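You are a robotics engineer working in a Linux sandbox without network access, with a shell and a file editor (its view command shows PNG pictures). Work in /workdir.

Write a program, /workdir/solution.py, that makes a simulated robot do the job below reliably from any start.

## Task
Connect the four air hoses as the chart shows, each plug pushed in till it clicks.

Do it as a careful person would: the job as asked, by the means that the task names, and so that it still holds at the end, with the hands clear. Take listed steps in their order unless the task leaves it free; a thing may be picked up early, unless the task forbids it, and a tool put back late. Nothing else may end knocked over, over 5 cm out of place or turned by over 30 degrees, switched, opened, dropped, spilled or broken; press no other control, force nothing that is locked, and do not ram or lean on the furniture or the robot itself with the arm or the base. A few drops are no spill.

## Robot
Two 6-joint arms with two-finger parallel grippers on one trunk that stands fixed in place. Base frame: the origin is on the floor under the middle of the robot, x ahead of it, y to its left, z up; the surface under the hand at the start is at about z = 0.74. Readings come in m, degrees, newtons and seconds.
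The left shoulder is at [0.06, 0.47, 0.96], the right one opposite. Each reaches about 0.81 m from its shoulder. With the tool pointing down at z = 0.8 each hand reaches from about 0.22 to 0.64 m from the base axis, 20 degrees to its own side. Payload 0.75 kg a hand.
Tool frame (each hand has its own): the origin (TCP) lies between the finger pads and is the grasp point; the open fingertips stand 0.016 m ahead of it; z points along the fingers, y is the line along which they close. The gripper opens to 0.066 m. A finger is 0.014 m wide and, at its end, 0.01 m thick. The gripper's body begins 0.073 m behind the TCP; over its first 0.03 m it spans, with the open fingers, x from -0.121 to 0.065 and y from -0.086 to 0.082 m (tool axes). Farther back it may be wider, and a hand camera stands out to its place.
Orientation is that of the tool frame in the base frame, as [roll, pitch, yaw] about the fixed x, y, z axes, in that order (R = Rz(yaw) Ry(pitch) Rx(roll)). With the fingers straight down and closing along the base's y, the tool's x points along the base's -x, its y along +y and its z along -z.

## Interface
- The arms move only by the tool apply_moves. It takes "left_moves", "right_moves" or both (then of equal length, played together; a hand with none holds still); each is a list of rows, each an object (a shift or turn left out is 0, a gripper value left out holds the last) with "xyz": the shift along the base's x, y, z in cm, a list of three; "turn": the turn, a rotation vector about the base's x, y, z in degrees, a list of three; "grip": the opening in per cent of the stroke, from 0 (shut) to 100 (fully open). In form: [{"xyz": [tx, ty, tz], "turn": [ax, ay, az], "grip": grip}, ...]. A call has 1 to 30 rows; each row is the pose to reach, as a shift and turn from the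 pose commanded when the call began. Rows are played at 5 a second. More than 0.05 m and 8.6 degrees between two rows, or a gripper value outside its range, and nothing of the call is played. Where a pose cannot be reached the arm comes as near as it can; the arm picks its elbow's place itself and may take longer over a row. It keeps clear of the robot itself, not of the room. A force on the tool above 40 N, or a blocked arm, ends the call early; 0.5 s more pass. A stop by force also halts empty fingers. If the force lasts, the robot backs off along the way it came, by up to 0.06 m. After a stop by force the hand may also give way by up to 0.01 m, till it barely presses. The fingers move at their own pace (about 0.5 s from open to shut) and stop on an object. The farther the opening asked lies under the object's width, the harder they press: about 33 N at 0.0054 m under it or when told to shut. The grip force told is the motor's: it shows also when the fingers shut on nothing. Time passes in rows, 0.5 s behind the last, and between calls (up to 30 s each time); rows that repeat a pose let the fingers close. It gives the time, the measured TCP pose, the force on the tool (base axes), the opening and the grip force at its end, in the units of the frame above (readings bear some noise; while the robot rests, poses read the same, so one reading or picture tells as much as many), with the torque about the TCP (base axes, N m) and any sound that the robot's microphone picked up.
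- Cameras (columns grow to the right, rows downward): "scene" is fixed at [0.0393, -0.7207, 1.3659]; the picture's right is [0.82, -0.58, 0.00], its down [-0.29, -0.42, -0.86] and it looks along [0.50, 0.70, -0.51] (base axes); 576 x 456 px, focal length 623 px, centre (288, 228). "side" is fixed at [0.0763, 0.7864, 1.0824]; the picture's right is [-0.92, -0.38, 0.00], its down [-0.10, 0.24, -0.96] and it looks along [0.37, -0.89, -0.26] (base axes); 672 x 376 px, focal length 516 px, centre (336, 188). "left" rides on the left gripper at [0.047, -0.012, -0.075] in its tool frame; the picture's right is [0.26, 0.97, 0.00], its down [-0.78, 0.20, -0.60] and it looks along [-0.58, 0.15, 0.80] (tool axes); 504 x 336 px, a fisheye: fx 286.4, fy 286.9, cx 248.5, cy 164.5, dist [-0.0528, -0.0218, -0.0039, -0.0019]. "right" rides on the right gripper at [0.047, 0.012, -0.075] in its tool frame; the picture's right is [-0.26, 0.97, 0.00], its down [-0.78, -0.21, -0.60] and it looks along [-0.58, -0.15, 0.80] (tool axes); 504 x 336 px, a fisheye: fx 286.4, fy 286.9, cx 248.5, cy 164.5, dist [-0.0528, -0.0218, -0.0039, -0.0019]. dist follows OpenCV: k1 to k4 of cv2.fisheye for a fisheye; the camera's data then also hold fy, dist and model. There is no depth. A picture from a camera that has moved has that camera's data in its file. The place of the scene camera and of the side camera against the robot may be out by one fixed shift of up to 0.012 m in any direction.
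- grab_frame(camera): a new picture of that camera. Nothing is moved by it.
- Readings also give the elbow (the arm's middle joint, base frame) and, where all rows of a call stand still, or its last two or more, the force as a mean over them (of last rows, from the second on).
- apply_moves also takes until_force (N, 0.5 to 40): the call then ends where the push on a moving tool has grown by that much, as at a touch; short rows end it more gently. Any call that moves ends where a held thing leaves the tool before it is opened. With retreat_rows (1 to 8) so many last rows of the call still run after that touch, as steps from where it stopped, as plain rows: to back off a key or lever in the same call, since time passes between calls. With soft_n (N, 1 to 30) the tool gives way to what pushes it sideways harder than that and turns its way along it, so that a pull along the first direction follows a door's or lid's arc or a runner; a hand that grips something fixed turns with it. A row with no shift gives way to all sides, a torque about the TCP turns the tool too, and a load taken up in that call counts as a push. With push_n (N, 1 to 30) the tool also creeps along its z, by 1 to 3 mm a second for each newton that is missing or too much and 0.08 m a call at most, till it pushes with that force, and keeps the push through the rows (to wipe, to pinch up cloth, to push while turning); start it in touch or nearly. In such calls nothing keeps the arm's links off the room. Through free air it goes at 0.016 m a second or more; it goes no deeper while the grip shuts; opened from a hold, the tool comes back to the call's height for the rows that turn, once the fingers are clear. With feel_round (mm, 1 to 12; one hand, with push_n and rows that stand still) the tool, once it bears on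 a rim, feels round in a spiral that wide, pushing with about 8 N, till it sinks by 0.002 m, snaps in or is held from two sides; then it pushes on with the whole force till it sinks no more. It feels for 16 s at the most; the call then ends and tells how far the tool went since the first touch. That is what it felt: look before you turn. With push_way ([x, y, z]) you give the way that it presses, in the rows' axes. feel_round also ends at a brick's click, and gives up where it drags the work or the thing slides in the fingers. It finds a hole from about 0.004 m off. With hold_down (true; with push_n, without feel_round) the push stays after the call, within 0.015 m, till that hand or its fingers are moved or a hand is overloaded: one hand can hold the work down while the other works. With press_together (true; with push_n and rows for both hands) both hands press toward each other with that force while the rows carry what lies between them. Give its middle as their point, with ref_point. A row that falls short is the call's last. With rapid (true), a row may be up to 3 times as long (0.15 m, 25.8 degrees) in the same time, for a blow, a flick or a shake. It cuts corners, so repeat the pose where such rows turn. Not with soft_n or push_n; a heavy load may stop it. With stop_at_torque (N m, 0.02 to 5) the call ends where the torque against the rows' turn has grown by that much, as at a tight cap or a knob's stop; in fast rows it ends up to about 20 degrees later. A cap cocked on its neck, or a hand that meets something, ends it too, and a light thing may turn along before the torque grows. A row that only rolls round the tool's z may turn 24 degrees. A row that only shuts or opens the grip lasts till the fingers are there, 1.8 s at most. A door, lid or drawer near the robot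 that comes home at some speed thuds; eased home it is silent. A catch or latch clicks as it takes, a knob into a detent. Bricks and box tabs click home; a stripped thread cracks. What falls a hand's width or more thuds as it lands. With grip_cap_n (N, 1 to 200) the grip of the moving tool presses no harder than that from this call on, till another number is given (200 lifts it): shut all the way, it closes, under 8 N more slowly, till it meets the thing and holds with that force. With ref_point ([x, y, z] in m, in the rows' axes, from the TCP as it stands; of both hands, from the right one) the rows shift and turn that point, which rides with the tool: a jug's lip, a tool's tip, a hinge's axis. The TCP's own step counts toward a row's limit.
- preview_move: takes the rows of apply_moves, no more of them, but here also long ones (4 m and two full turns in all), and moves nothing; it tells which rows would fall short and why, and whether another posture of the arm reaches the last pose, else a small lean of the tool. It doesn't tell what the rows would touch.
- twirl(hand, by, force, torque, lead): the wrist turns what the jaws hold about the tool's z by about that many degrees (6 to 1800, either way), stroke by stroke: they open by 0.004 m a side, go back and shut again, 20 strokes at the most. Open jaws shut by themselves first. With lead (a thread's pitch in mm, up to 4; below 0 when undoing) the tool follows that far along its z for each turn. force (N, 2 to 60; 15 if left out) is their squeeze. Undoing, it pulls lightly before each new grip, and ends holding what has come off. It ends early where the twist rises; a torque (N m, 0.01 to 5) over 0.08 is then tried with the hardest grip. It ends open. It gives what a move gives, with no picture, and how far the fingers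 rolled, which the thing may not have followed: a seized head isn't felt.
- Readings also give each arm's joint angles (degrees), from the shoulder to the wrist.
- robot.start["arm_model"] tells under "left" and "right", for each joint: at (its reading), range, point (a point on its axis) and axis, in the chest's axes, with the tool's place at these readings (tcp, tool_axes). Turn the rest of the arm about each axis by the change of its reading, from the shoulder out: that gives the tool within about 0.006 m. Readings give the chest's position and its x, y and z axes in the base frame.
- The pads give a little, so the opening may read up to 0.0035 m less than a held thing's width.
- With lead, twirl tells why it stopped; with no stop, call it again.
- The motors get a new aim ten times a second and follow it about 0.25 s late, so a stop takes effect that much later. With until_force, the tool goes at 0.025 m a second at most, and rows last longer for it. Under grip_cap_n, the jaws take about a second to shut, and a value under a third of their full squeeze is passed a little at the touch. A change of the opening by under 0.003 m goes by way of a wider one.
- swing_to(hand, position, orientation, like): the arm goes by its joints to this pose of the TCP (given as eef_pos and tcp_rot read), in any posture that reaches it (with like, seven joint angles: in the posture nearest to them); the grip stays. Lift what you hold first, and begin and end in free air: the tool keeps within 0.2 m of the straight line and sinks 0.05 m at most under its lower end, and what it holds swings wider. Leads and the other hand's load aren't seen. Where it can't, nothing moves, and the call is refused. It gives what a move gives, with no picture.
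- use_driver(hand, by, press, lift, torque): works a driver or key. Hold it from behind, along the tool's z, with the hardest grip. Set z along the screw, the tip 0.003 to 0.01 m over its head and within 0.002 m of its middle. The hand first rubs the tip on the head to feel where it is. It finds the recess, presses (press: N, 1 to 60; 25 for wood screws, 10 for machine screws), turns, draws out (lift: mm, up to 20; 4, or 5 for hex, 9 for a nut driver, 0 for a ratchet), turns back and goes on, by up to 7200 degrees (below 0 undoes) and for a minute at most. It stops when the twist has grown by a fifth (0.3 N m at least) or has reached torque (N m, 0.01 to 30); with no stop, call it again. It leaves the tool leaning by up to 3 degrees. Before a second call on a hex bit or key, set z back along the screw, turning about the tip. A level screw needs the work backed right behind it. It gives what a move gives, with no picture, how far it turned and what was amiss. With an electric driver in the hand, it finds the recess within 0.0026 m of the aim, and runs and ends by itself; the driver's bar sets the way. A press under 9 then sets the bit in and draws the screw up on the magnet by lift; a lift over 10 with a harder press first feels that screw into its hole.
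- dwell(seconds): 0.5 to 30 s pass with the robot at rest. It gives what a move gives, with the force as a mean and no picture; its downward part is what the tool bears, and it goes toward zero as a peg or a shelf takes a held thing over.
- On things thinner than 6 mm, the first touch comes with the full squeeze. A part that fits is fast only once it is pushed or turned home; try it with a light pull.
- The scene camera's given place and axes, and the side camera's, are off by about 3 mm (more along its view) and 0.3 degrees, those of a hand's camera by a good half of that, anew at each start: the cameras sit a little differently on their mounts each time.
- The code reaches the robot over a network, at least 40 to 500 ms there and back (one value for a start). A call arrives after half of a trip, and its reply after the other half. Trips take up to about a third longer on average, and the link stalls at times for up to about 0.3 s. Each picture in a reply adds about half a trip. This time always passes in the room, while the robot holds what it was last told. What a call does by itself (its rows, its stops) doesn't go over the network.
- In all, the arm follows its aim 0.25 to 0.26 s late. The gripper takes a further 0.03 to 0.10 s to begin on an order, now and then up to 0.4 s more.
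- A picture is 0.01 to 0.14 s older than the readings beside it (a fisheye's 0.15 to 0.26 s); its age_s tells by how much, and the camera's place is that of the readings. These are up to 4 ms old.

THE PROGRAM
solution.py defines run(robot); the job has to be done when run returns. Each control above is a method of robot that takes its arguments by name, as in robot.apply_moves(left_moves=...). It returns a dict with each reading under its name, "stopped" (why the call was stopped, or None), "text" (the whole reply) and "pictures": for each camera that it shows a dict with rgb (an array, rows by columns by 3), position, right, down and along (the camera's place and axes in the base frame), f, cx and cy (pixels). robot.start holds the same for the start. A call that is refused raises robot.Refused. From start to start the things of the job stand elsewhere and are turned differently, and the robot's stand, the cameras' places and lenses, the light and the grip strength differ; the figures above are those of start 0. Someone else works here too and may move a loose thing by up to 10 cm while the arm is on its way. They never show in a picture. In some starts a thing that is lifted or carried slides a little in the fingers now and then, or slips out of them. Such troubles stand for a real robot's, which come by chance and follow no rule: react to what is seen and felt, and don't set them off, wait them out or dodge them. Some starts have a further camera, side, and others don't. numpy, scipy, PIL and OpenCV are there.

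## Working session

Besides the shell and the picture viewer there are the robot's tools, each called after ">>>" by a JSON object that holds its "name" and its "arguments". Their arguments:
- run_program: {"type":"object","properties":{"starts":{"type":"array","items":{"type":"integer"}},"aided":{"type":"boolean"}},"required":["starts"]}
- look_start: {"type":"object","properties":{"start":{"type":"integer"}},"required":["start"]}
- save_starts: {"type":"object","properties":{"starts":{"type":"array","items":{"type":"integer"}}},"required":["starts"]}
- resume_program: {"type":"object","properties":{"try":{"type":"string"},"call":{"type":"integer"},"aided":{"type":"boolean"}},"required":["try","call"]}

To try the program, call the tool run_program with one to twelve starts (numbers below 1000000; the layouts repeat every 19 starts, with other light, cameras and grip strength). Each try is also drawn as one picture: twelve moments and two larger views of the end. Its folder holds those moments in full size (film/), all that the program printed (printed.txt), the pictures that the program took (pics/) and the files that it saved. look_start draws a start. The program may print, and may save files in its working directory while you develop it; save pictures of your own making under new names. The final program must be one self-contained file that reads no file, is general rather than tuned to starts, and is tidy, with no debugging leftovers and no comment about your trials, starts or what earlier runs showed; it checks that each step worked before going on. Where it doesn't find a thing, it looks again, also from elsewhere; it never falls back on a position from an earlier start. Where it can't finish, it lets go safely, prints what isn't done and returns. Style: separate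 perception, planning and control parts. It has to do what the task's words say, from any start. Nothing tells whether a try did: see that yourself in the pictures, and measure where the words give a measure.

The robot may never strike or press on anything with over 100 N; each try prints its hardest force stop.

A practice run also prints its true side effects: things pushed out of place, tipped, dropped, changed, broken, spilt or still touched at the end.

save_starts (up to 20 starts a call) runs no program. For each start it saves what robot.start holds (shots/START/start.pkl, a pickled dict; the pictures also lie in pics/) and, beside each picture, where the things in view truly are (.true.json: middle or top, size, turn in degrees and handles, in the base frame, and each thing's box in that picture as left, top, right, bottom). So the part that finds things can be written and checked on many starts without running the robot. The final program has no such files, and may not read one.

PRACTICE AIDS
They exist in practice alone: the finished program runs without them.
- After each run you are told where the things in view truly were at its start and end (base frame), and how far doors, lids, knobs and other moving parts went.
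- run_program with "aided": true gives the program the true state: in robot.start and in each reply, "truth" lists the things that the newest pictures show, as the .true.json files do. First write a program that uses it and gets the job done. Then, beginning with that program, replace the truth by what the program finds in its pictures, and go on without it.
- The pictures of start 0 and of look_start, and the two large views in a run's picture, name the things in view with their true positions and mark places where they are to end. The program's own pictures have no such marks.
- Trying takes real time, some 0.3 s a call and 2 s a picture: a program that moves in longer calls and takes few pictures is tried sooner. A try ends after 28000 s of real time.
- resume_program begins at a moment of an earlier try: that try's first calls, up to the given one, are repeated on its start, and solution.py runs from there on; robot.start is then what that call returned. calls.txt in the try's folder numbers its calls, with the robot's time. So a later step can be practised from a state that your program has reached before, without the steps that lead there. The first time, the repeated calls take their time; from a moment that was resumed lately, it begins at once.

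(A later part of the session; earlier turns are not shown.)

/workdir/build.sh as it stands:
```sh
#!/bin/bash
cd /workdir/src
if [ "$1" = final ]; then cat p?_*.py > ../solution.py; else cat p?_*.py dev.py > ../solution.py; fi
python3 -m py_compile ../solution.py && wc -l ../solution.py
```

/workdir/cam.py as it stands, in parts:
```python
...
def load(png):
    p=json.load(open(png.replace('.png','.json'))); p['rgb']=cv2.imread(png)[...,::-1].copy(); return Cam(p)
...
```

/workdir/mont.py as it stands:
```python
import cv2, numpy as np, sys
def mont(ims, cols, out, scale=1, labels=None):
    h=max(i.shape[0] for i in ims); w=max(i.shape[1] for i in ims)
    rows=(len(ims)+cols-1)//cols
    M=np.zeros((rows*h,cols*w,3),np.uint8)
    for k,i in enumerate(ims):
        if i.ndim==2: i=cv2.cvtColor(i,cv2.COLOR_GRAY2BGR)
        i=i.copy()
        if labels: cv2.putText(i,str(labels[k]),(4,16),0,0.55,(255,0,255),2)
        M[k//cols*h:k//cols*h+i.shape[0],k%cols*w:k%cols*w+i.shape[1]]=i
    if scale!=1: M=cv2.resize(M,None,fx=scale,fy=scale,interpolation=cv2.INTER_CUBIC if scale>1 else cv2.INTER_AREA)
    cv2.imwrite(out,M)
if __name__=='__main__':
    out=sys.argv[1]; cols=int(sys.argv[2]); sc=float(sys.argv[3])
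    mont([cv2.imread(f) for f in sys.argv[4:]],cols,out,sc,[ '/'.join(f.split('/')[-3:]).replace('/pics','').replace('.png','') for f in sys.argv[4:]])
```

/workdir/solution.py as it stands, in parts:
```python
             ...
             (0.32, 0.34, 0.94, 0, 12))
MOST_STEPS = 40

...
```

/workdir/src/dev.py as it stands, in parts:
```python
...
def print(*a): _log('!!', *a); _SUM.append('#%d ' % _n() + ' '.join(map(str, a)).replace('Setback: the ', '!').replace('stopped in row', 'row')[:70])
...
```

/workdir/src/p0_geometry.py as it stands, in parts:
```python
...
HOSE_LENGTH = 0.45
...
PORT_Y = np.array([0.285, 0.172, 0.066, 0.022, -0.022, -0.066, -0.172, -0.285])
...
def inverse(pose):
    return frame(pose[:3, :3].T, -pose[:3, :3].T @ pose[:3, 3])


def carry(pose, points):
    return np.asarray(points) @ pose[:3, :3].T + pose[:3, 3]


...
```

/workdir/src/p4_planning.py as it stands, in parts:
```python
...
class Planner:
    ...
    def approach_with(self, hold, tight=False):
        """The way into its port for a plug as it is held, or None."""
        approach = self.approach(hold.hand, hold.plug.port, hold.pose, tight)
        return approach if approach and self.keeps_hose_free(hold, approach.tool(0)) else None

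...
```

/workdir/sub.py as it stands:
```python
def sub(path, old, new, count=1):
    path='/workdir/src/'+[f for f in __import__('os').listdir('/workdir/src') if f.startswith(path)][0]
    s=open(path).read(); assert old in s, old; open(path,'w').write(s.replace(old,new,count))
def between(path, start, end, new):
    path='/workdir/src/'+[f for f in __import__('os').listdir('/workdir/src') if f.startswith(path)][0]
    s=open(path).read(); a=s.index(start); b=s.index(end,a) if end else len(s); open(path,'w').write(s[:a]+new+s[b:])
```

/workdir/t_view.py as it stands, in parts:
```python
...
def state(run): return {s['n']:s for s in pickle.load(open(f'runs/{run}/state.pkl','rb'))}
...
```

View /workdir/v/a.png

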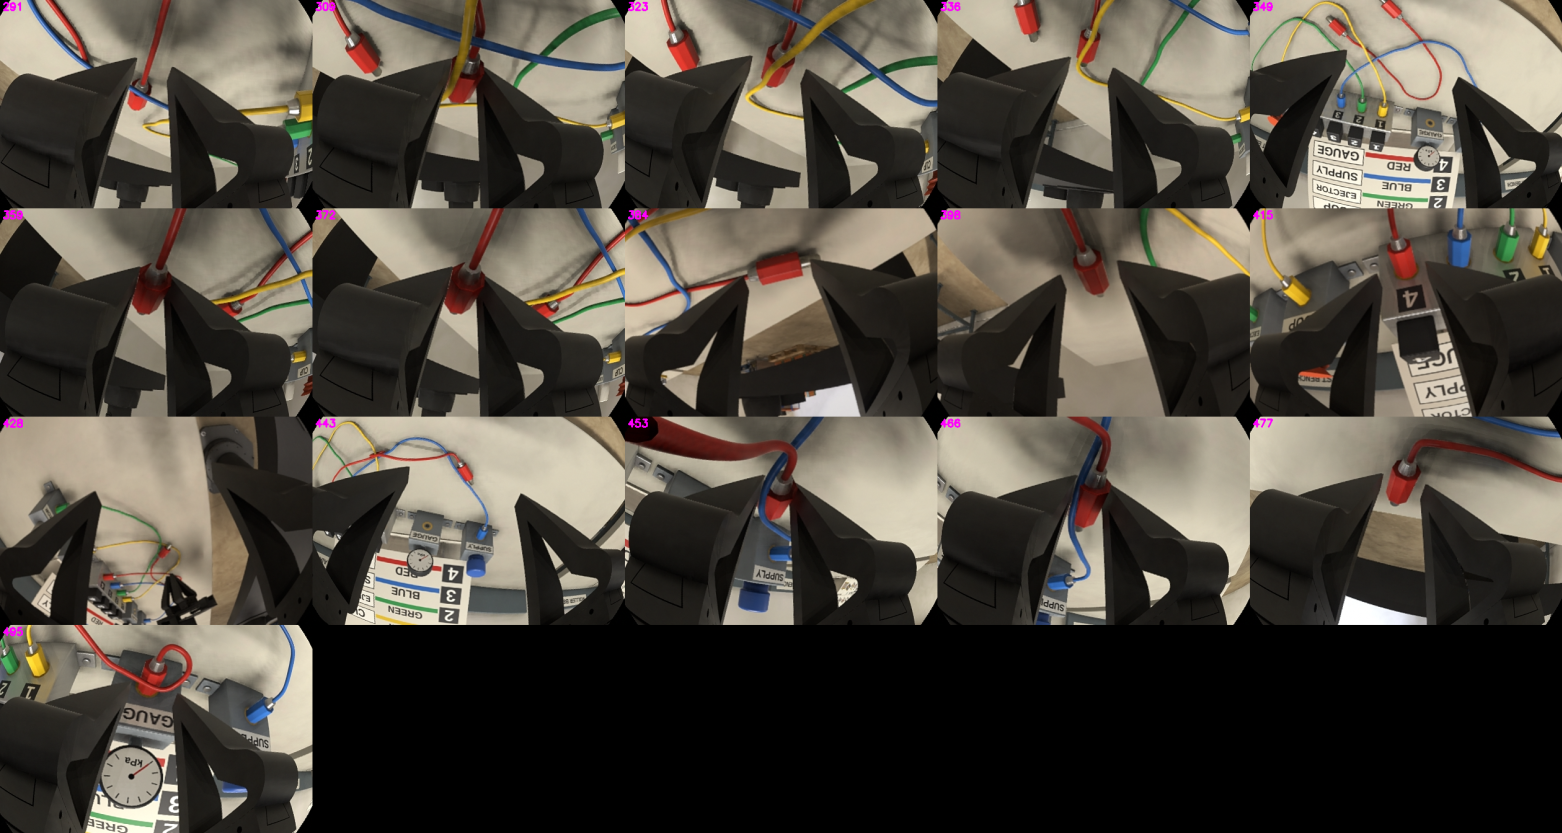

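```bash
cd /workdir && grep -E "STEP|LAY|known" runs/029_start226/log.txt | head -14 | cut -c1-260; for r in runs/026_start* runs/029_start*; do echo "$r $(cat $r/printed.txt | sed -E 's/#[0-9]+ //g; s/ ok//g; s/chart//; s/(red|green|blue|yellow) plug //g; s/as it is held//g; s/where it (is seen|was)//g' | cut -c1-330)"; done | sed 's/runs\///'
```

```text
STEP #39 ('red', 1, '(0.5175 0.1729 0.7481) yaw -98.6 pitch 1.4', "left barrel's ends 0.037 (28, 0, 90) cost 6.0 direct 0")
   known r1 0.518 0.173 0.748 -99 l2.5; r5 0.461 0.181 0.748 -97 l2.5; y6 0.379 -0.220 0.748 65 l1.0; g7 0.401 -0.074 0.748 63 l0.8; y2 0.328 -0.196 0.748 66 l0.8; g3 0.351 -0.050 0.748 66 l0.6; b4 0.315 0.108 0.748 -61 l1.0; b0 0.364 0.135 0.748 -61 l1.0 stal
  LAY (0.4073 0.0750 0.7480) yaw -114.6 pitch 0.0 doubtful False
STEP #54 ('green', 7, '(0.3950 -0.0713 0.7480) yaw 62.8 pitch -0.2', 'right barrel 0.031 (22, 0, 0) cost 0.3 direct 1')
   known r1 0.410 0.072 0.748 -124 l1.7; y6 0.375 -0.220 0.748 64 l2.4; g7 0.395 -0.071 0.748 63 l1.4; y2 0.324 -0.195 0.748 64 l2.5; g3 0.345 -0.046 0.748 64 l2.1; b4 0.314 0.109 0.748 -62 l2.0; b0 0.364 0.136 0.748 -63 l1.5; r5 0.383 0.079 0.748 -118 l1.2 st
STEP #80 ('green', 3, '(0.3470 -0.0426 0.7480) yaw 77.6 pitch -0.2', 'right barrel 0.031 (35, 0, 0) cost 0.8 direct 1')
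   known r1 0.410 0.072 0.748 -123 l1.8; y6 0.375 -0.220 0.748 64 l2.5; y2 0.325 -0.201 0.748 68 l2.4; g3 0.347 -0.043 0.748 78 l1.9; b4 0.315 0.110 0.748 -62 l1.7; b0 0.365 0.137 0.748 -63 l2.0; r5 0.384 0.080 0.748 -118 l1.8 stale []
STEP #106 ('yellow', 6, '(0.4321 -0.1525 0.7479) yaw 57.2 pitch -0.2', 'right barrel 0.024 (22, 0, 0) cost 0.9 direct 1')
   known r1 0.410 0.072 0.748 -123 l1.8; b4 0.314 0.110 0.748 -61 l1.7; b0 0.364 0.137 0.748 -64 l2.0; r5 0.384 0.080 0.748 -118 l1.8; y6 0.432 -0.153 0.748 57 l0.6; y2 0.419 -0.117 0.748 43 l0.8 stale []
STEP #129 ('blue', 0, '(0.3625 0.1344 0.7479) yaw -61.9 pitch -0.8', 'left barrel 0.031 (22, 0, 0) cost 0.3 direct 1')
   known r1 0.409 0.071 0.748 -121 l2.3; b4 0.313 0.107 0.748 -60 l2.2; b0 0.363 0.134 0.748 -62 l2.2; r5 0.383 0.079 0.748 -117 l2.3; y2 0.432 -0.080 0.748 37 l0.9 stale []
STEP #153 ('blue', 4, '(0.3155 0.1057 0.7479) yaw -79.7 pitch -0.5', 'left barrel 0.031 (35, 0, 0) cost 0.8 direct 1')
   known r1 0.409 0.071 0.748 -124 l2.5; b4 0.315 0.106 0.748 -80 l2.5; r5 0.383 0.078 0.748 -117 l2.5; y2 0.431 -0.078 0.748 36 l1.9 stale []
STEP #184 ('red', 1, '(0.4098 0.0722 0.7479) yaw -122.5 pitch -0.0', 'left hose 0.020 (22, 0, 0) cost 10.8 direct 0')
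026_start100 r1L-ends lay r1L g7R miss b0L r5L lay r5L g3R y6R y2R lay y2L b4L-ends lay b4L inspect press0 t=560
026_start108 r1L-ends lay r1L miss g7R b0L y6R y2R r5L g3R b4L r5L-hose lay r5R inspect t=511
026_start127 r1L-ends lay r1L g7R b0L y6R b4L r5L lay r5R y2R g3R inspect t=432
026_start134 g7R r1L-ends lay r1L b0L g3R lay g3L miss miss y6R r5L-hose lay r5L b4L-ends lay b4L y2L-ends lay y2L inspect t=544
026_start138 r1L-ends lay r1L r5L SNARED !can't be put in . lay g7R b0L y6R y2R lay y2L g3R lay g3L b4L r5L-hose lay r5L inspect t=628
026_start208 r1L-ends lay r1L g7R r5L-hose lay r5R y6R y2R b0L b4R g3R inspect t=439
026_start39 g7R r1L-ends lay r1L b0L y2L y6L r5L-hose lay r5L b4L-ends lay b4L g3R lay g3R-hose lay g3L inspect t=534
026_start58 g7R !can't be put in . lay r1L-ends lay r1L g7R b0L y6R r5L-hose !doesn't stay . b4L r5L !doesn't stay . r5L SNARED !can't be put in . lay g3R lay g3L y2L-ends lay y2L r5L inspect press4 t=610
026_start77 g7R !can't be put in . lay r1L-ends lay r1L g7R b0L y2L y6L miss r5L-hose lay r5L b4L lay b4L g3R lay g3L inspect t=670
026_start96 g7R r1L-ends lay r1L b0L y2L y6L r5L-hose lay retrace !left arm: row 13 (left hand): the arm was blocked; the commanded pose back b4L r5L-hose lay r5L g3R lay g3L !isn't . g3L !isn't . g3L !isn't . g3L !doesn't stay . g3L !isn't . g3L !isn't . g3L !isn't . g3L-ends !isn't . g3L-ends !fingers closed to 0.0 mm, not on the green ba
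029_start220 r1L !can't be put in . lay g7R-ends lay g7R r1L g3R y6R r5L lay r5R b0L b4L y2R lay y2L inspect t=526
029_start226 r1L-ends lay g7R g3R y6R b0L b4L miss r1L-hose !doesn't stay . r1L-hose !doesn't stay . y2L-ends lay y2L r5L-ends lay r1L lay r1L r5L lay r5R inspect t=645
029_start227 r1L-ends lay r1L g7R r5R !doesn't stay . r5L-ends !fingers closed to 0.1 mm, not on the red barrel's ends alone. r5R lay r5R b0L b4R y6R y2R g3R inspect t=489
029_start228 g7R-ends lay g7R r1L lay r1L g3R-hose lay retrace !right arm: row 14 (right hand): the arm was blocked; the commanded po back g3R-hose !doesn't stay . y6R g3R-hose lay g3L r5L b0L b4L y2R miss inspect press1 press7 t=637
```

```bash
cd /workdir && grep -nE "^(HOSE_LENGTH|PORT_Y|VALVE_PORTS|TABLE_DEPTH|PLUG_TAIL|PLUG_TIP)|HOSE_LENGTH *[,=]" src/p0_geometry.py; cat > t_arc.py <<'E'
from t_rec import *
import re,glob
W={"y":(2,6),"g":(3,7),"b":(4,0),"r":(5,1)}
def gap(fx,a,b,p):
    half=abs(PORT_Y[a]-PORT_Y[b])/2; depth=2*HOSE_LENGTH/np.pi-half
    ahead,aside,_=carry(inverse(fx),p)-(-0.03,(PORT_Y[a]+PORT_Y[b])/2,0)
    t=np.linspace(0,np.pi,30); return np.hypot(ahead+depth*np.sin(t),aside-half*np.cos(t)).min()
for run in sorted(glob.glob('runs/02[369]_*')+glob.glob('runs/019_*')):
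    S=pickle.load(open(run+'/state.pkl','rb')); L=open(run+'/log.txt').read().splitlines(); steps=[]
    for i,l in enumerate(L):
        m=re.match(r"STEP #(\d+) \('(\w)\w+', (\d), .*'(\w+) (barrel's ends|barrel|hose).*cost ([\d.]+) direct (\d)",l)
        if m: steps.append((int(m[1]),m[2],int(m[3]),m[5],float(m[6]),int(m[7]),L[i+1]))
    out=[]
    for k,(n,c,port,part,cost,direct,known) in enumerate(steps):
        s=[s for s in S if s['n']<=n][-1]; twin=sum(W[c])-port
        if twin in s['home'] and not any(x[2]==port for x in steps[k+1:]):
            for cc,pp,x,y in re.findall(r'(\w)(\d) ([\d.]+) (-?[\d.]+) [\d.]+ -?\d+ l',known):
                g=gap(s['fixture'],port,twin,np.array([float(x),float(y),0.748]))
                if cc!=c and g<0.04: out.append('%s%d over %s%s %.0fmm -> %s'%(c,port,cc,pp,g*1000,','.join('%s%.0f'%(x[3][-4],x[4]) for x in steps[k+1:] if x[2]==int(pp))))
    print(run[5:],len(steps),'|',' | '.join(out))
E
python3 t_arc.py
```

```text
31:TABLE_DEPTH = 0.285  # From the fixture's face to the table's near edge.
36:PLUG_TIP = 0.028
37:PLUG_TAIL = -0.022
39:HOSE_LENGTH = 0.45
44:PORT_Y = np.array([0.285, 0.172, 0.066, 0.022, -0.022, -0.066, -0.172, -0.285])
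45:VALVE_PORTS = (2, 3, 4, 5)
019_start61 10 | y2 over r5 38mm -> r1 | y2 over g3 21mm -> r0 | r5 over b0 28mm -> r0
019_start62 12 | g3 over y6 26mm -> r1 | y2 over b4 28mm -> r0
019_start63 9 | r5 over b4 36mm -> r1 | g3 over y6 34mm -> r0
019_start64 11 | y2 over b0 8mm -> r2 | y2 over r1 5mm -> r0 | y2 over b4 29mm -> r0 | y2 over r5 34mm -> r1 | y2 over g3 20mm -> r8,r3,r1
019_start65 11 | y2 over r5 34mm -> r1 | y2 over r1 12mm -> r6,r0 | r5 over b0 26mm -> r2
019_start66 9 | b4 over r5 11mm -> r1 | y2 over g3 11mm -> r1
019_start67 9 | b4 over r5 35mm -> r4,r0 | y2 over g3 7mm -> r0
019_start70 9 | b4 over y2 39mm -> r1 | r5 over y2 17mm -> r1 | y2 over g3 33mm -> r1
019_start71 9 | r5 over b4 13mm -> r0
019_start77 9 | y6 over g3 33mm -> r4,r0
019_start78 9 | g3 over y6 30mm -> r1
019_start97 14 | y2 over g3 11mm -> h9,r1,r14 | y2 over b4 9mm -> r2,r2 | r5 over b0 14mm -> r3
023_start100 10 | r5 over b4 10mm -> r0 | y2 over g3 27mm -> r2,r1 | y2 over b4 4mm -> r0
023_start107 10 | g3 over y6 13mm -> r0 | r5 over b4 9mm -> r2
023_start115 10 | y6 over g3 37mm -> r0 | r5 over b4 24mm -> r5 | r5 over b0 20mm -> r3,r0
023_start116 10 | y2 over b4 7mm -> r1 | y2 over g3 12mm -> r0
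023_start119 10 | g3 over y6 25mm -> r6 | y2 over b4 29mm -> r0
023_start122 9 | r5 over y6 28mm -> r0 | r5 over b0 24mm -> r5
023_start126 11 | g3 over y6 13mm -> r0 | r5 over b4 9mm -> r9,r9
023_start127 12 | g3 over y2 8mm -> r0
023_start138 10 | g3 over y6 26mm -> r1 | y2 over b4 30mm -> r0
023_start97 10 | r5 over b0 12mm -> r2 | g3 over y6 37mm -> r0
026_start100 10 | r5 over b4 11mm -> r0 | g3 over y6 25mm -> r1 | y2 over b4 29mm -> r0
026_start108 10 | y2 over g3 33mm -> r1
026_start127 9 | b4 over y2 39mm -> r1 | r5 over y2 15mm -> r1 | y2 over g3 34mm -> r1
026_start134 10 | g3 over y2 9mm -> r0 | r5 over b4 21mm -> r0 | r5 over y2 23mm -> r0
026_start138 12 | y2 over g3 24mm -> r2,r1 | y2 over b4 29mm -> r0
026_start208 9 | r5 over g3 11mm -> r0 | r5 over b4 28mm -> r1 | r5 over b0 19mm -> r3 | y2 over b0 11mm -> r3
026_start39 11 | y6 over g3 30mm -> r4,h10,r6 | r5 over b4 22mm -> r0
026_start58 13 | g3 over y2 19mm -> r0
026_start77 12 | r5 over b4 15mm -> r6,r0
026_start96 18 | y6 over g3 28mm -> r4,r1,r3,r4,r6,r6,r7,r9,r10 | b4 over r5 11mm -> h10,r0
029_start220 11 | g3 over y6 38mm -> r0 | r5 over b0 7mm -> r0
029_start226 12 | g3 over y6 34mm -> r1 | b4 over r1 10mm -> h11,h13,r0,r5 | b4 over r5 16mm -> r6,r0 | y2 over r1 34mm -> r0,r5
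029_start227 10 | r5 over g3 12mm -> r1 | r5 over b0 15mm -> r0 | r5 over b4 30mm -> r2
029_start228 12 | g3 over y2 23mm -> r1 | r5 over b0 31mm -> r6
```

```bash
cd /workdir && python3 - <<'E'
from sub import *
sub('p6','MOST_STEPS = 40','MOST_STEPS = 60')
E
./build.sh final && diff solution.py solution_final_027.py; awk 'length>112' solution.py | wc -l; grep -cE "pickle|open\(|truth|_wrap" solution.py; cp solution.py solution_final_030.py; md5sum solution.py; head -24 solution.py
```

```text
2396 ../solution.py
2181c2181
< MOST_STEPS = 60
---
> MOST_STEPS = 40
0
0
036085428b6905ffe40259e97dd891cf  solution.py
"""Connects four air hoses between a valve block and four devices, as the hose chart shows.

Geometry    frames, arm kinematics and the measures of plugs, fixture and gripper
Perception  finds fixture, chart and plugs in the hand cameras and calibrates the arms on the way
Planning    chooses the next plug, the arm, the grasp and, where needed, a place to hand it over
Control     moves the soft arms precisely, picks, lays down and inserts plugs
Job         repeats look, plan and act until every plug is seen to be home

Lengths are in metres, angles in radians unless a name says otherwise, poses are 4 x 4 matrices.
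"""
import functools
import itertools
from dataclasses import dataclass, replace

import cv2
import numpy as np
from scipy.ndimage import map_coordinates
from scipy.optimize import linear_sum_assignment
from scipy.spatial.transform import Rotation

# ======================================================================================
# Geometry
# ======================================================================================
```

>>> {"name": "run_program", "arguments": {"starts": [230,231,233,235,237,239,241,245,247,248], "aided": false}}

```text
start 230: the program ran to its end; ended at 571 s after 322 calls; force stops 0; side effects: none; picture: runs/030_start230/film.png
truly, at the start (base frame, m): blue air hose middle [0.379, 0.098, 0.743]; blue hose plug middle [0.376, -0.009, 0.748], turned -19.0 degrees; blue hose plug middle [0.428, -0.029, 0.748], turned -16.0 degrees; yellow air hose middle [0.328, -0.338, 0.743]; yellow hose plug middle [0.282, -0.213, 0.748], turned 11.0 degrees; yellow hose plug middle [0.338, -0.205, 0.748], turned 11.0 degrees; red air hose middle [0.373, 0.259, 0.743]; red hose plug middle [0.399, 0.129, 0.748], turned 22.0 degrees; red hose plug middle [0.451, 0.151, 0.748], turned 26.0 degrees; green air hose middle [0.36, -0.178, 0.743]; green hose plug middle [0.275, -0.07, 0.748], turned 11.0 degrees; green hose plug middle [0.33, -0.063, 0.748], turned 9.0 degrees; hose chart middle [0.741, -0.167, 0.898], turned -81.0 degrees
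truly, at the end (base frame, m): blue air hose middle [0.428, 0.074, 0.769]; blue hose plug middle [0.494, -0.072, 0.78], turned 91.0 degrees; blue hose plug middle [0.494, 0.235, 0.78], turned -133.0 degrees; yellow air hose middle [0.378, -0.103, 0.759]; yellow hose plug middle [0.494, 0.016, 0.78], turned 88.0 degrees; yellow hose plug middle [0.494, -0.222, 0.78], turned -30.0 degrees; red air hose middle [0.378, 0.004, 0.758]; red hose plug middle [0.494, -0.116, 0.78], turned 120.0 degrees; red hose plug middle [0.494, 0.122, 0.78], turned 101.0 degrees; green air hose middle [0.397, -0.19, 0.757]; green hose plug middle [0.494, -0.028, 0.78], turned 70.0 degrees; green hose plug middle [0.494, -0.335, 0.78], turned -63.0 degrees
Setback: the blue plug can't be put in as it is held.
Setback: the fingers closed to 0.1 mm, not on the blue barrel's ends alone.

start 231: the program ran to its end; ended at 584 s after 306 calls; force stops 0; side effects: none; picture: runs/030_start231/film.png
truly, at the start (base frame, m): blue air hose middle [0.282, 0.129, 0.743]; blue hose plug middle [0.281, -0.004, 0.748], turned 13.0 degrees; blue hose plug middle [0.336, 0.007, 0.748], turned 14.0 degrees; yellow air hose middle [0.302, -0.241, 0.743]; yellow hose plug middle [0.259, -0.115, 0.748], turned 10.0 degrees; yellow hose plug middle [0.315, -0.108, 0.748], turned 10.0 degrees; red air hose middle [0.312, 0.247, 0.744]; red hose plug middle [0.303, 0.116, 0.748], turned -3.0 degrees; red hose plug middle [0.36, 0.122, 0.748], turned 12.0 degrees; green air hose middle [0.421, -0.211, 0.743]; green hose plug middle [0.411, -0.079, 0.748], turned -5.0 degrees; green hose plug middle [0.466, -0.086, 0.748], turned -5.0 degrees; hose chart middle [0.709, 0.075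, 0.898], turned -99.0 degrees
truly, at the end (base frame, m): blue air hose middle [0.392, 0.133, 0.76]; blue hose plug middle [0.494, -0.022, 0.78], turned -142.0 degrees; blue hose plug middle [0.494, 0.285, 0.78], turned -154.0 degrees; yellow air hose middle [0.377, -0.053, 0.759]; yellow hose plug middle [0.494, 0.066, 0.78], turned -5.0 degrees; yellow hose plug middle [0.494, -0.172, 0.78], turned 26.0 degrees; red air hose middle [0.378, 0.055, 0.758]; red hose plug middle [0.493, -0.066, 0.78], turned -50.0 degrees; red hose plug middle [0.494, 0.172, 0.78], turned 97.0 degrees; green air hose middle [0.392, -0.131, 0.758]; green hose plug middle [0.494, 0.022, 0.78], turned 90.0 degrees; green hose plug middle [0.494, -0.285, 0.78], turned 73.0 degrees
Setback: the fingers closed to 2.6 mm, not on the red barrel's ends alone.

start 233: the program ran to its end; ended at 475 s after 276 calls; force stops 0; side effects: none; picture: runs/030_start233/film.png
truly, at the start (base frame, m): blue air hose middle [0.259, 0.203, 0.743]; blue hose plug middle [0.32, 0.084, 0.748], turned 43.0 degrees; blue hose plug middle [0.363, 0.12, 0.748], turned 43.0 degrees; yellow air hose middle [0.258, -0.265, 0.743]; yellow hose plug middle [0.292, -0.136, 0.748], turned -24.0 degrees; yellow hose plug middle [0.342, -0.162, 0.748], turned -24.0 degrees; red air hose middle [0.472, 0.3, 0.743]; red hose plug middle [0.427, 0.185, 0.748], turned -22.0 degrees; red hose plug middle [0.478, 0.163, 0.748], turned -21.0 degrees; green air hose middle [0.387, -0.215, 0.743]; green hose plug middle [0.394, -0.082, 0.748], turned -12.0 degrees; green hose plug middle [0.448, -0.097, 0.748], turned -12.0 degrees; hose chart middle [0.752, 0.101, 0.898], turned -80.0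 degrees
truly, at the end (base frame, m): blue air hose middle [0.393, 0.174, 0.76]; blue hose plug middle [0.494, 0.028, 0.78], turned 160.0 degrees; blue hose plug middle [0.494, 0.335, 0.78], turned 172.0 degrees; yellow air hose middle [0.378, -0.003, 0.758]; yellow hose plug middle [0.494, 0.116, 0.78], turned 12.0 degrees; yellow hose plug middle [0.494, -0.122, 0.78], turned -71.0 degrees; red air hose middle [0.398, 0.143, 0.758]; red hose plug middle [0.494, -0.015, 0.78], turned 131.0 degrees; red hose plug middle [0.494, 0.223, 0.78], turned -86.0 degrees; green air hose middle [0.393, -0.081, 0.759]; green hose plug middle [0.494, 0.072, 0.78], turned 91.0 degrees; green hose plug middle [0.494, -0.235, 0.78], turned 94.0 degrees

start 235: the program ran to its end; ended at 557 s after 337 calls; force stops 0; side effects: none; picture: runs/030_start235/film.png
truly, at the start (base frame, m): blue air hose middle [0.394, 0.172, 0.745]; blue hose plug middle [0.41, 0.039, 0.748], turned 27.0 degrees; blue hose plug middle [0.458, 0.058, 0.748], turned 24.0 degrees; yellow air hose middle [0.335, -0.211, 0.743]; yellow hose plug middle [0.286, -0.087, 0.748], turned 13.0 degrees; yellow hose plug middle [0.341, -0.078, 0.748], turned 12.0 degrees; red air hose middle [0.368, 0.197, 0.744]; red hose plug middle [0.308, 0.077, 0.748], turned -9.0 degrees; red hose plug middle [0.363, 0.065, 0.748], turned -21.0 degrees; green air hose middle [0.417, -0.286, 0.761]; green hose plug middle [0.415, -0.156, 0.748], turned -178.0 degrees; green hose plug middle [0.472, -0.168, 0.748], turned 161.0 degrees; hose chart middle [0.735, 0.063, 0.898], turned -84.0 degrees
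truly, at the end (base frame, m): blue air hose middle [0.419, 0.179, 0.763]; blue hose plug middle [0.494, 0.028, 0.78], turned -147.0 degrees; blue hose plug middle [0.494, 0.335, 0.78], turned -168.0 degrees; yellow air hose middle [0.378, -0.008, 0.757]; yellow hose plug middle [0.494, 0.116, 0.779], turned 18.0 degrees; yellow hose plug middle [0.494, -0.122, 0.78], turned 27.0 degrees; red air hose middle [0.38, 0.101, 0.756]; red hose plug middle [0.494, -0.016, 0.78], turned -96.0 degrees; red hose plug middle [0.494, 0.222, 0.78], turned -146.0 degrees; green air hose middle [0.392, -0.07, 0.761]; green hose plug middle [0.494, 0.072, 0.78], turned 89.0 degrees; green hose plug middle [0.493, -0.234, 0.78], turned -88.0 degrees
Setback: the blue plug can't be put in as it is held.
Setback: the yellow plug can't be put in as it is held.

start 237: the program ran to its end; ended at 480 s after 278 calls; force stops 0; side effects: none; picture: runs/030_start237/film.png
truly, at the start (base frame, m): blue air hose middle [0.378, 0.158, 0.746]; blue hose plug middle [0.349, 0.046, 0.748], turned -23.0 degrees; blue hose plug middle [0.4, 0.022, 0.748], turned -22.0 degrees; yellow air hose middle [0.46, -0.179, 0.743]; yellow hose plug middle [0.412, -0.054, 0.748], turned 12.0 degrees; yellow hose plug middle [0.468, -0.046, 0.748], turned 12.0 degrees; red air hose middle [0.39, 0.224, 0.743]; red hose plug middle [0.411, 0.093, 0.748], turned 29.0 degrees; red hose plug middle [0.463, 0.113, 0.748], turned 24.0 degrees; green air hose middle [0.511, -0.258, 0.744]; green hose plug middle [0.464, -0.141, 0.748], turned 22.0 degrees; green hose plug middle [0.517, -0.122, 0.748], turned 23.0 degrees
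truly, at the end (base frame, m): blue air hose middle [0.446, 0.121, 0.762]; blue hose plug middle [0.544, -0.022, 0.78], turned 94.0 degrees; blue hose plug middle [0.544, 0.285, 0.78], turned 62.0 degrees; yellow air hose middle [0.428, -0.053, 0.759]; yellow hose plug middle [0.544, 0.066, 0.78], turned 141.0 degrees; yellow hose plug middle [0.544, -0.172, 0.78], turned 94.0 degrees; red air hose middle [0.43, 0.048, 0.757]; red hose plug middle [0.544, -0.066, 0.78], turned 137.0 degrees; red hose plug middle [0.544, 0.172, 0.78], turned -115.0 degrees; green air hose middle [0.442, -0.129, 0.761]; green hose plug middle [0.544, 0.022, 0.78], turned 88.0 degrees; green hose plug middle [0.544, -0.285, 0.78], turned -80.0 degrees

start 239: the program ran to its end; ended at 720 s after 350 calls; force stops 0; side effects: none; picture: runs/030_start239/film.png
truly, at the start (base frame, m): blue air hose middle [0.356, 0.244, 0.743]; blue hose plug middle [0.324, 0.114, 0.748], turned 1.0 degrees; blue hose plug middle [0.38, 0.113, 0.748], turned 1.0 degrees; yellow air hose middle [0.352, -0.215, 0.743]; yellow hose plug middle [0.304, -0.091, 0.748], turned 12.0 degrees; yellow hose plug middle [0.359, -0.082, 0.748], turned 12.0 degrees; red air hose middle [0.481, 0.3, 0.743]; red hose plug middle [0.43, 0.177, 0.748], turned -7.0 degrees; red hose plug middle [0.485, 0.167, 0.748], turned -7.0 degrees; green air hose middle [0.507, -0.191, 0.743]; green hose plug middle [0.436, -0.084, 0.748], turned 31.0 degrees; green hose plug middle [0.485, -0.057, 0.748], turned 31.0 degrees
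truly, at the end (base frame, m): blue air hose middle [0.441, 0.125, 0.762]; blue hose plug middle [0.544, -0.022, 0.78], turned 90.0 degrees; blue hose plug middle [0.544, 0.285, 0.78], turned 176.0 degrees; yellow air hose middle [0.428, -0.054, 0.758]; yellow hose plug middle [0.544, 0.066, 0.78], turned -7.0 degrees; yellow hose plug middle [0.544, -0.172, 0.78], turned -10.0 degrees; red air hose middle [0.436, 0.078, 0.762]; red hose plug middle [0.544, -0.066, 0.78], turned -91.0 degrees; red hose plug middle [0.544, 0.172, 0.78], turned -171.0 degrees; green air hose middle [0.469, -0.147, 0.772]; green hose plug middle [0.544, 0.022, 0.78], turned 91.0 degrees; green hose plug middle [0.544, -0.285, 0.78], turned -94.0 degrees
Setback: the red plug can't be put in as it is held.
Setback: the green plug can't be put in as it is held.

start 241: the program ran to its end; ended at 529 s after 284 calls; force stops 0; side effects: none; picture: runs/030_start241/film.png
truly, at the start (base frame, m): blue air hose middle [0.356, 0.138, 0.743]; blue hose plug middle [0.298, 0.03, 0.748], turned -30.0 degrees; blue hose plug middle [0.346, 0.001, 0.748], turned -29.0 degrees; yellow air hose middle [0.35, -0.199, 0.743]; yellow hose plug middle [0.367, -0.067, 0.748], turned -17.0 degrees; yellow hose plug middle [0.42, -0.085, 0.748], turned -17.0 degrees; red air hose middle [0.42, 0.246, 0.743]; red hose plug middle [0.414, 0.113, 0.748], turned 12.0 degrees; red hose plug middle [0.469, 0.122, 0.748], turned 13.0 degrees; green air hose middle [0.407, -0.371, 0.743]; green hose plug middle [0.395, -0.238, 0.748], turned -4.0 degrees; green hose plug middle [0.451, -0.245, 0.748], turned -4.0 degrees
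truly, at the end (base frame, m): blue air hose middle [0.395, 0.069, 0.759]; blue hose plug middle [0.494, -0.072, 0.78], turned 94.0 degrees; blue hose plug middle [0.494, 0.235, 0.78], turned -97.0 degrees; yellow air hose middle [0.378, -0.102, 0.758]; yellow hose plug middle [0.494, 0.016, 0.78], turned -79.0 degrees; yellow hose plug middle [0.494, -0.222, 0.78], turned -1.0 degrees; red air hose middle [0.385, 0.022, 0.756]; red hose plug middle [0.494, -0.116, 0.78], turned -103.0 degrees; red hose plug middle [0.494, 0.122, 0.78], turned -162.0 degrees; green air hose middle [0.392, -0.181, 0.762]; green hose plug middle [0.494, -0.028, 0.78], turned 1.0 degrees; green hose plug middle [0.494, -0.335, 0.78], turned 110.0 degrees

start 245: the program ran to its end; ended at 487 s after 305 calls; force stops 0; side effects: none; picture: runs/030_start245/film.png
truly, at the start (base frame, m): blue air hose middle [0.279, 0.234, 0.741]; blue hose plug middle [0.317, 0.107, 0.748], turned 28.0 degrees; blue hose plug middle [0.366, 0.134, 0.748], turned 43.0 degrees; yellow air hose middle [0.299, -0.322, 0.743]; yellow hose plug middle [0.329, -0.192, 0.748], turned -32.0 degrees; yellow hose plug middle [0.38, -0.216, 0.748], turned -23.0 degrees; red air hose middle [0.509, 0.308, 0.743]; red hose plug middle [0.465, 0.182, 0.748], turned -4.0 degrees; red hose plug middle [0.52, 0.175, 0.748], turned -4.0 degrees; green air hose middle [0.318, -0.171, 0.743]; green hose plug middle [0.35, -0.042, 0.748], turned -23.0 degrees; green hose plug middle [0.4, -0.067, 0.748], turned -23.0 degrees
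truly, at the end (base frame, m): blue air hose middle [0.442, 0.125, 0.761]; blue hose plug middle [0.544, -0.022, 0.78], turned 99.0 degrees; blue hose plug middle [0.544, 0.285, 0.78], turned 123.0 degrees; yellow air hose middle [0.428, -0.057, 0.756]; yellow hose plug middle [0.544, 0.066, 0.78], turned 66.0 degrees; yellow hose plug middle [0.544, -0.172, 0.78], turned -71.0 degrees; red air hose middle [0.436, 0.074, 0.76]; red hose plug middle [0.544, -0.066, 0.779], turned 108.0 degrees; red hose plug middle [0.544, 0.172, 0.78], turned -136.0 degrees; green air hose middle [0.443, -0.131, 0.76]; green hose plug middle [0.544, 0.022, 0.78], turned 93.0 degrees; green hose plug middle [0.544, -0.285, 0.78], turned 158.0 degrees
Setback: the left arm didn't get where it should.
Setback: the yellow plug can't be put in as it is held.

start 247: the program ran to its end; ended at 540 s after 319 calls; force stops 0; side effects: none; picture: runs/030_start247/film.png
truly, at the start (base frame, m): blue air hose middle [0.273, 0.272, 0.743]; blue hose plug middle [0.27, 0.139, 0.748], turned 14.0 degrees; blue hose plug middle [0.325, 0.149, 0.748], turned 14.0 degrees; yellow air hose middle [0.351, -0.194, 0.743]; yellow hose plug middle [0.321, -0.065, 0.748], turned 4.0 degrees; yellow hose plug middle [0.377, -0.064, 0.748], turned 4.0 degrees; red air hose middle [0.458, 0.248, 0.743]; red hose plug middle [0.393, 0.138, 0.748], turned -26.0 degrees; red hose plug middle [0.442, 0.112, 0.748], turned -25.0 degrees; green air hose middle [0.467, -0.31, 0.743]; green hose plug middle [0.418, -0.189, 0.748], turned 16.0 degrees; green hose plug middle [0.472, -0.176, 0.748], turned 17.0 degrees
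truly, at the end (base frame, m): blue air hose middle [0.392, 0.131, 0.759]; blue hose plug middle [0.494, -0.022, 0.78], turned -96.0 degrees; blue hose plug middle [0.494, 0.285, 0.78], turned -129.0 degrees; yellow air hose middle [0.378, -0.055, 0.758]; yellow hose plug middle [0.494, 0.066, 0.779], turned 84.0 degrees; yellow hose plug middle [0.494, -0.172, 0.78], turned 15.0 degrees; red air hose middle [0.379, 0.046, 0.757]; red hose plug middle [0.494, -0.066, 0.78], turned 93.0 degrees; red hose plug middle [0.494, 0.172, 0.78], turned -171.0 degrees; green air hose middle [0.415, -0.128, 0.765]; green hose plug middle [0.494, 0.022, 0.78], turned 87.0 degrees; green hose plug middle [0.493, -0.285, 0.78], turned -73.0 degrees
Setback: the green plug can't be put in as it is held.
Setback: the fingers closed to 0.0 mm, not on the yellow barrel's ends alone.

start 248: the program ran to its end; ended at 692 s after 384 calls; force stops 0; side effects: none; picture: runs/030_start248/film.png
truly, at the start (base frame, m): blue air hose middle [0.261, 0.292, 0.743]; blue hose plug middle [0.286, 0.161, 0.748], turned 26.0 degrees; blue hose plug middle [0.338, 0.183, 0.748], turned 26.0 degrees; yellow air hose middle [0.375, -0.081, 0.743]; yellow hose plug middle [0.366, 0.05, 0.748], turned -1.0 degrees; yellow hose plug middle [0.422, 0.046, 0.748], turned -1.0 degrees; red air hose middle [0.426, 0.365, 0.743]; red hose plug middle [0.4, 0.234, 0.748], turned 4.0 degrees; red hose plug middle [0.456, 0.235, 0.748], turned 4.0 degrees; green air hose middle [0.44, -0.215, 0.743]; green hose plug middle [0.417, -0.084, 0.748], turned 0.0 degrees; green hose plug middle [0.473, -0.086, 0.748], turned 0.0 degrees; hose chart middle [0.697, 0.089,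 0.898], turned -97.0 degrees
truly, at the end (base frame, m): blue air hose middle [0.392, 0.224, 0.76]; blue hose plug middle [0.494, 0.078, 0.78], turned 148.0 degrees; blue hose plug middle [0.494, 0.385, 0.78], turned 153.0 degrees; yellow air hose middle [0.379, 0.05, 0.755]; yellow hose plug middle [0.494, 0.166, 0.78], turned 35.0 degrees; yellow hose plug middle [0.494, -0.072, 0.78], turned -87.0 degrees; red air hose middle [0.386, 0.168, 0.759]; red hose plug middle [0.494, 0.034, 0.78], turned 91.0 degrees; red hose plug middle [0.494, 0.272, 0.78], turned 172.0 degrees; green air hose middle [0.392, -0.032, 0.761]; green hose plug middle [0.494, 0.122, 0.78], turned 130.0 degrees; green hose plug middle [0.494, -0.185, 0.78], turned 88.0 degrees
Setback: the red plug doesn't stay where it is seen.
Setback: the red plug doesn't stay where it is seen.
Setback: the red plug can't be put in as it is held.
```

```bash
cd /workdir && md5sum solution.py runs/030_start248/solution.py && grep -hE "Not done|Not sure|slipped" runs/030_*/printed.txt | wc -l; cat runs/030_*/printed.txt | sed -E 's/(red|green|blue|yellow) //; s/[0-9.]+ mm//' | sort | uniq -c; grep swing runs/030_start245/calls.txt | tr '\n' ';'; python3 - <<'E'
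import glob,cv2
from mont import mont
R=sorted(glob.glob('runs/030_*'))
ims=[cv2.imread(sorted(glob.glob(r+'/film/*'))[-1]) for r in R]
mont(ims,4,'v/a.png',0.68,[r[-3:] for r in R])
E
```

```text
036085428b6905ffe40259e97dd891cf  solution.py
036085428b6905ffe40259e97dd891cf  runs/030_start248/solution.py
0
      3 Setback: the fingers closed to , not on the barrel's ends alone.
      1 Setback: the left arm didn't get where it should.
      8 Setback: the plug can't be put in as it is held.
      2 Setback: the plug doesn't stay where it is seen.
1 1.1 s swing_to;3 5.1 s swing_to;53 102.0 s swing_to;
```

View /workdir/v/a.png

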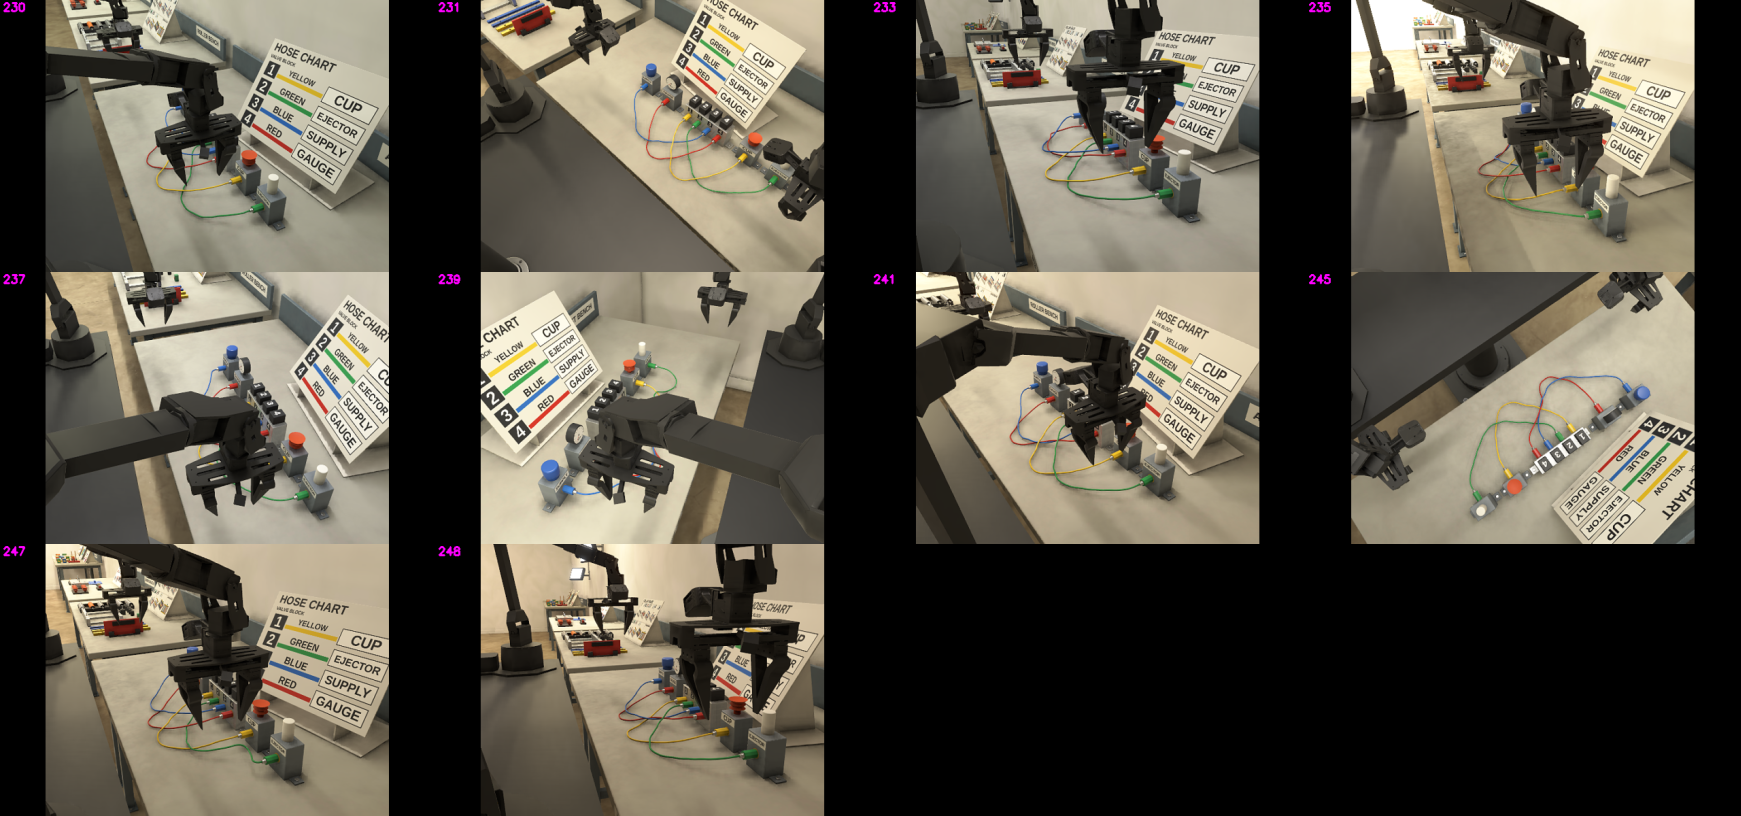

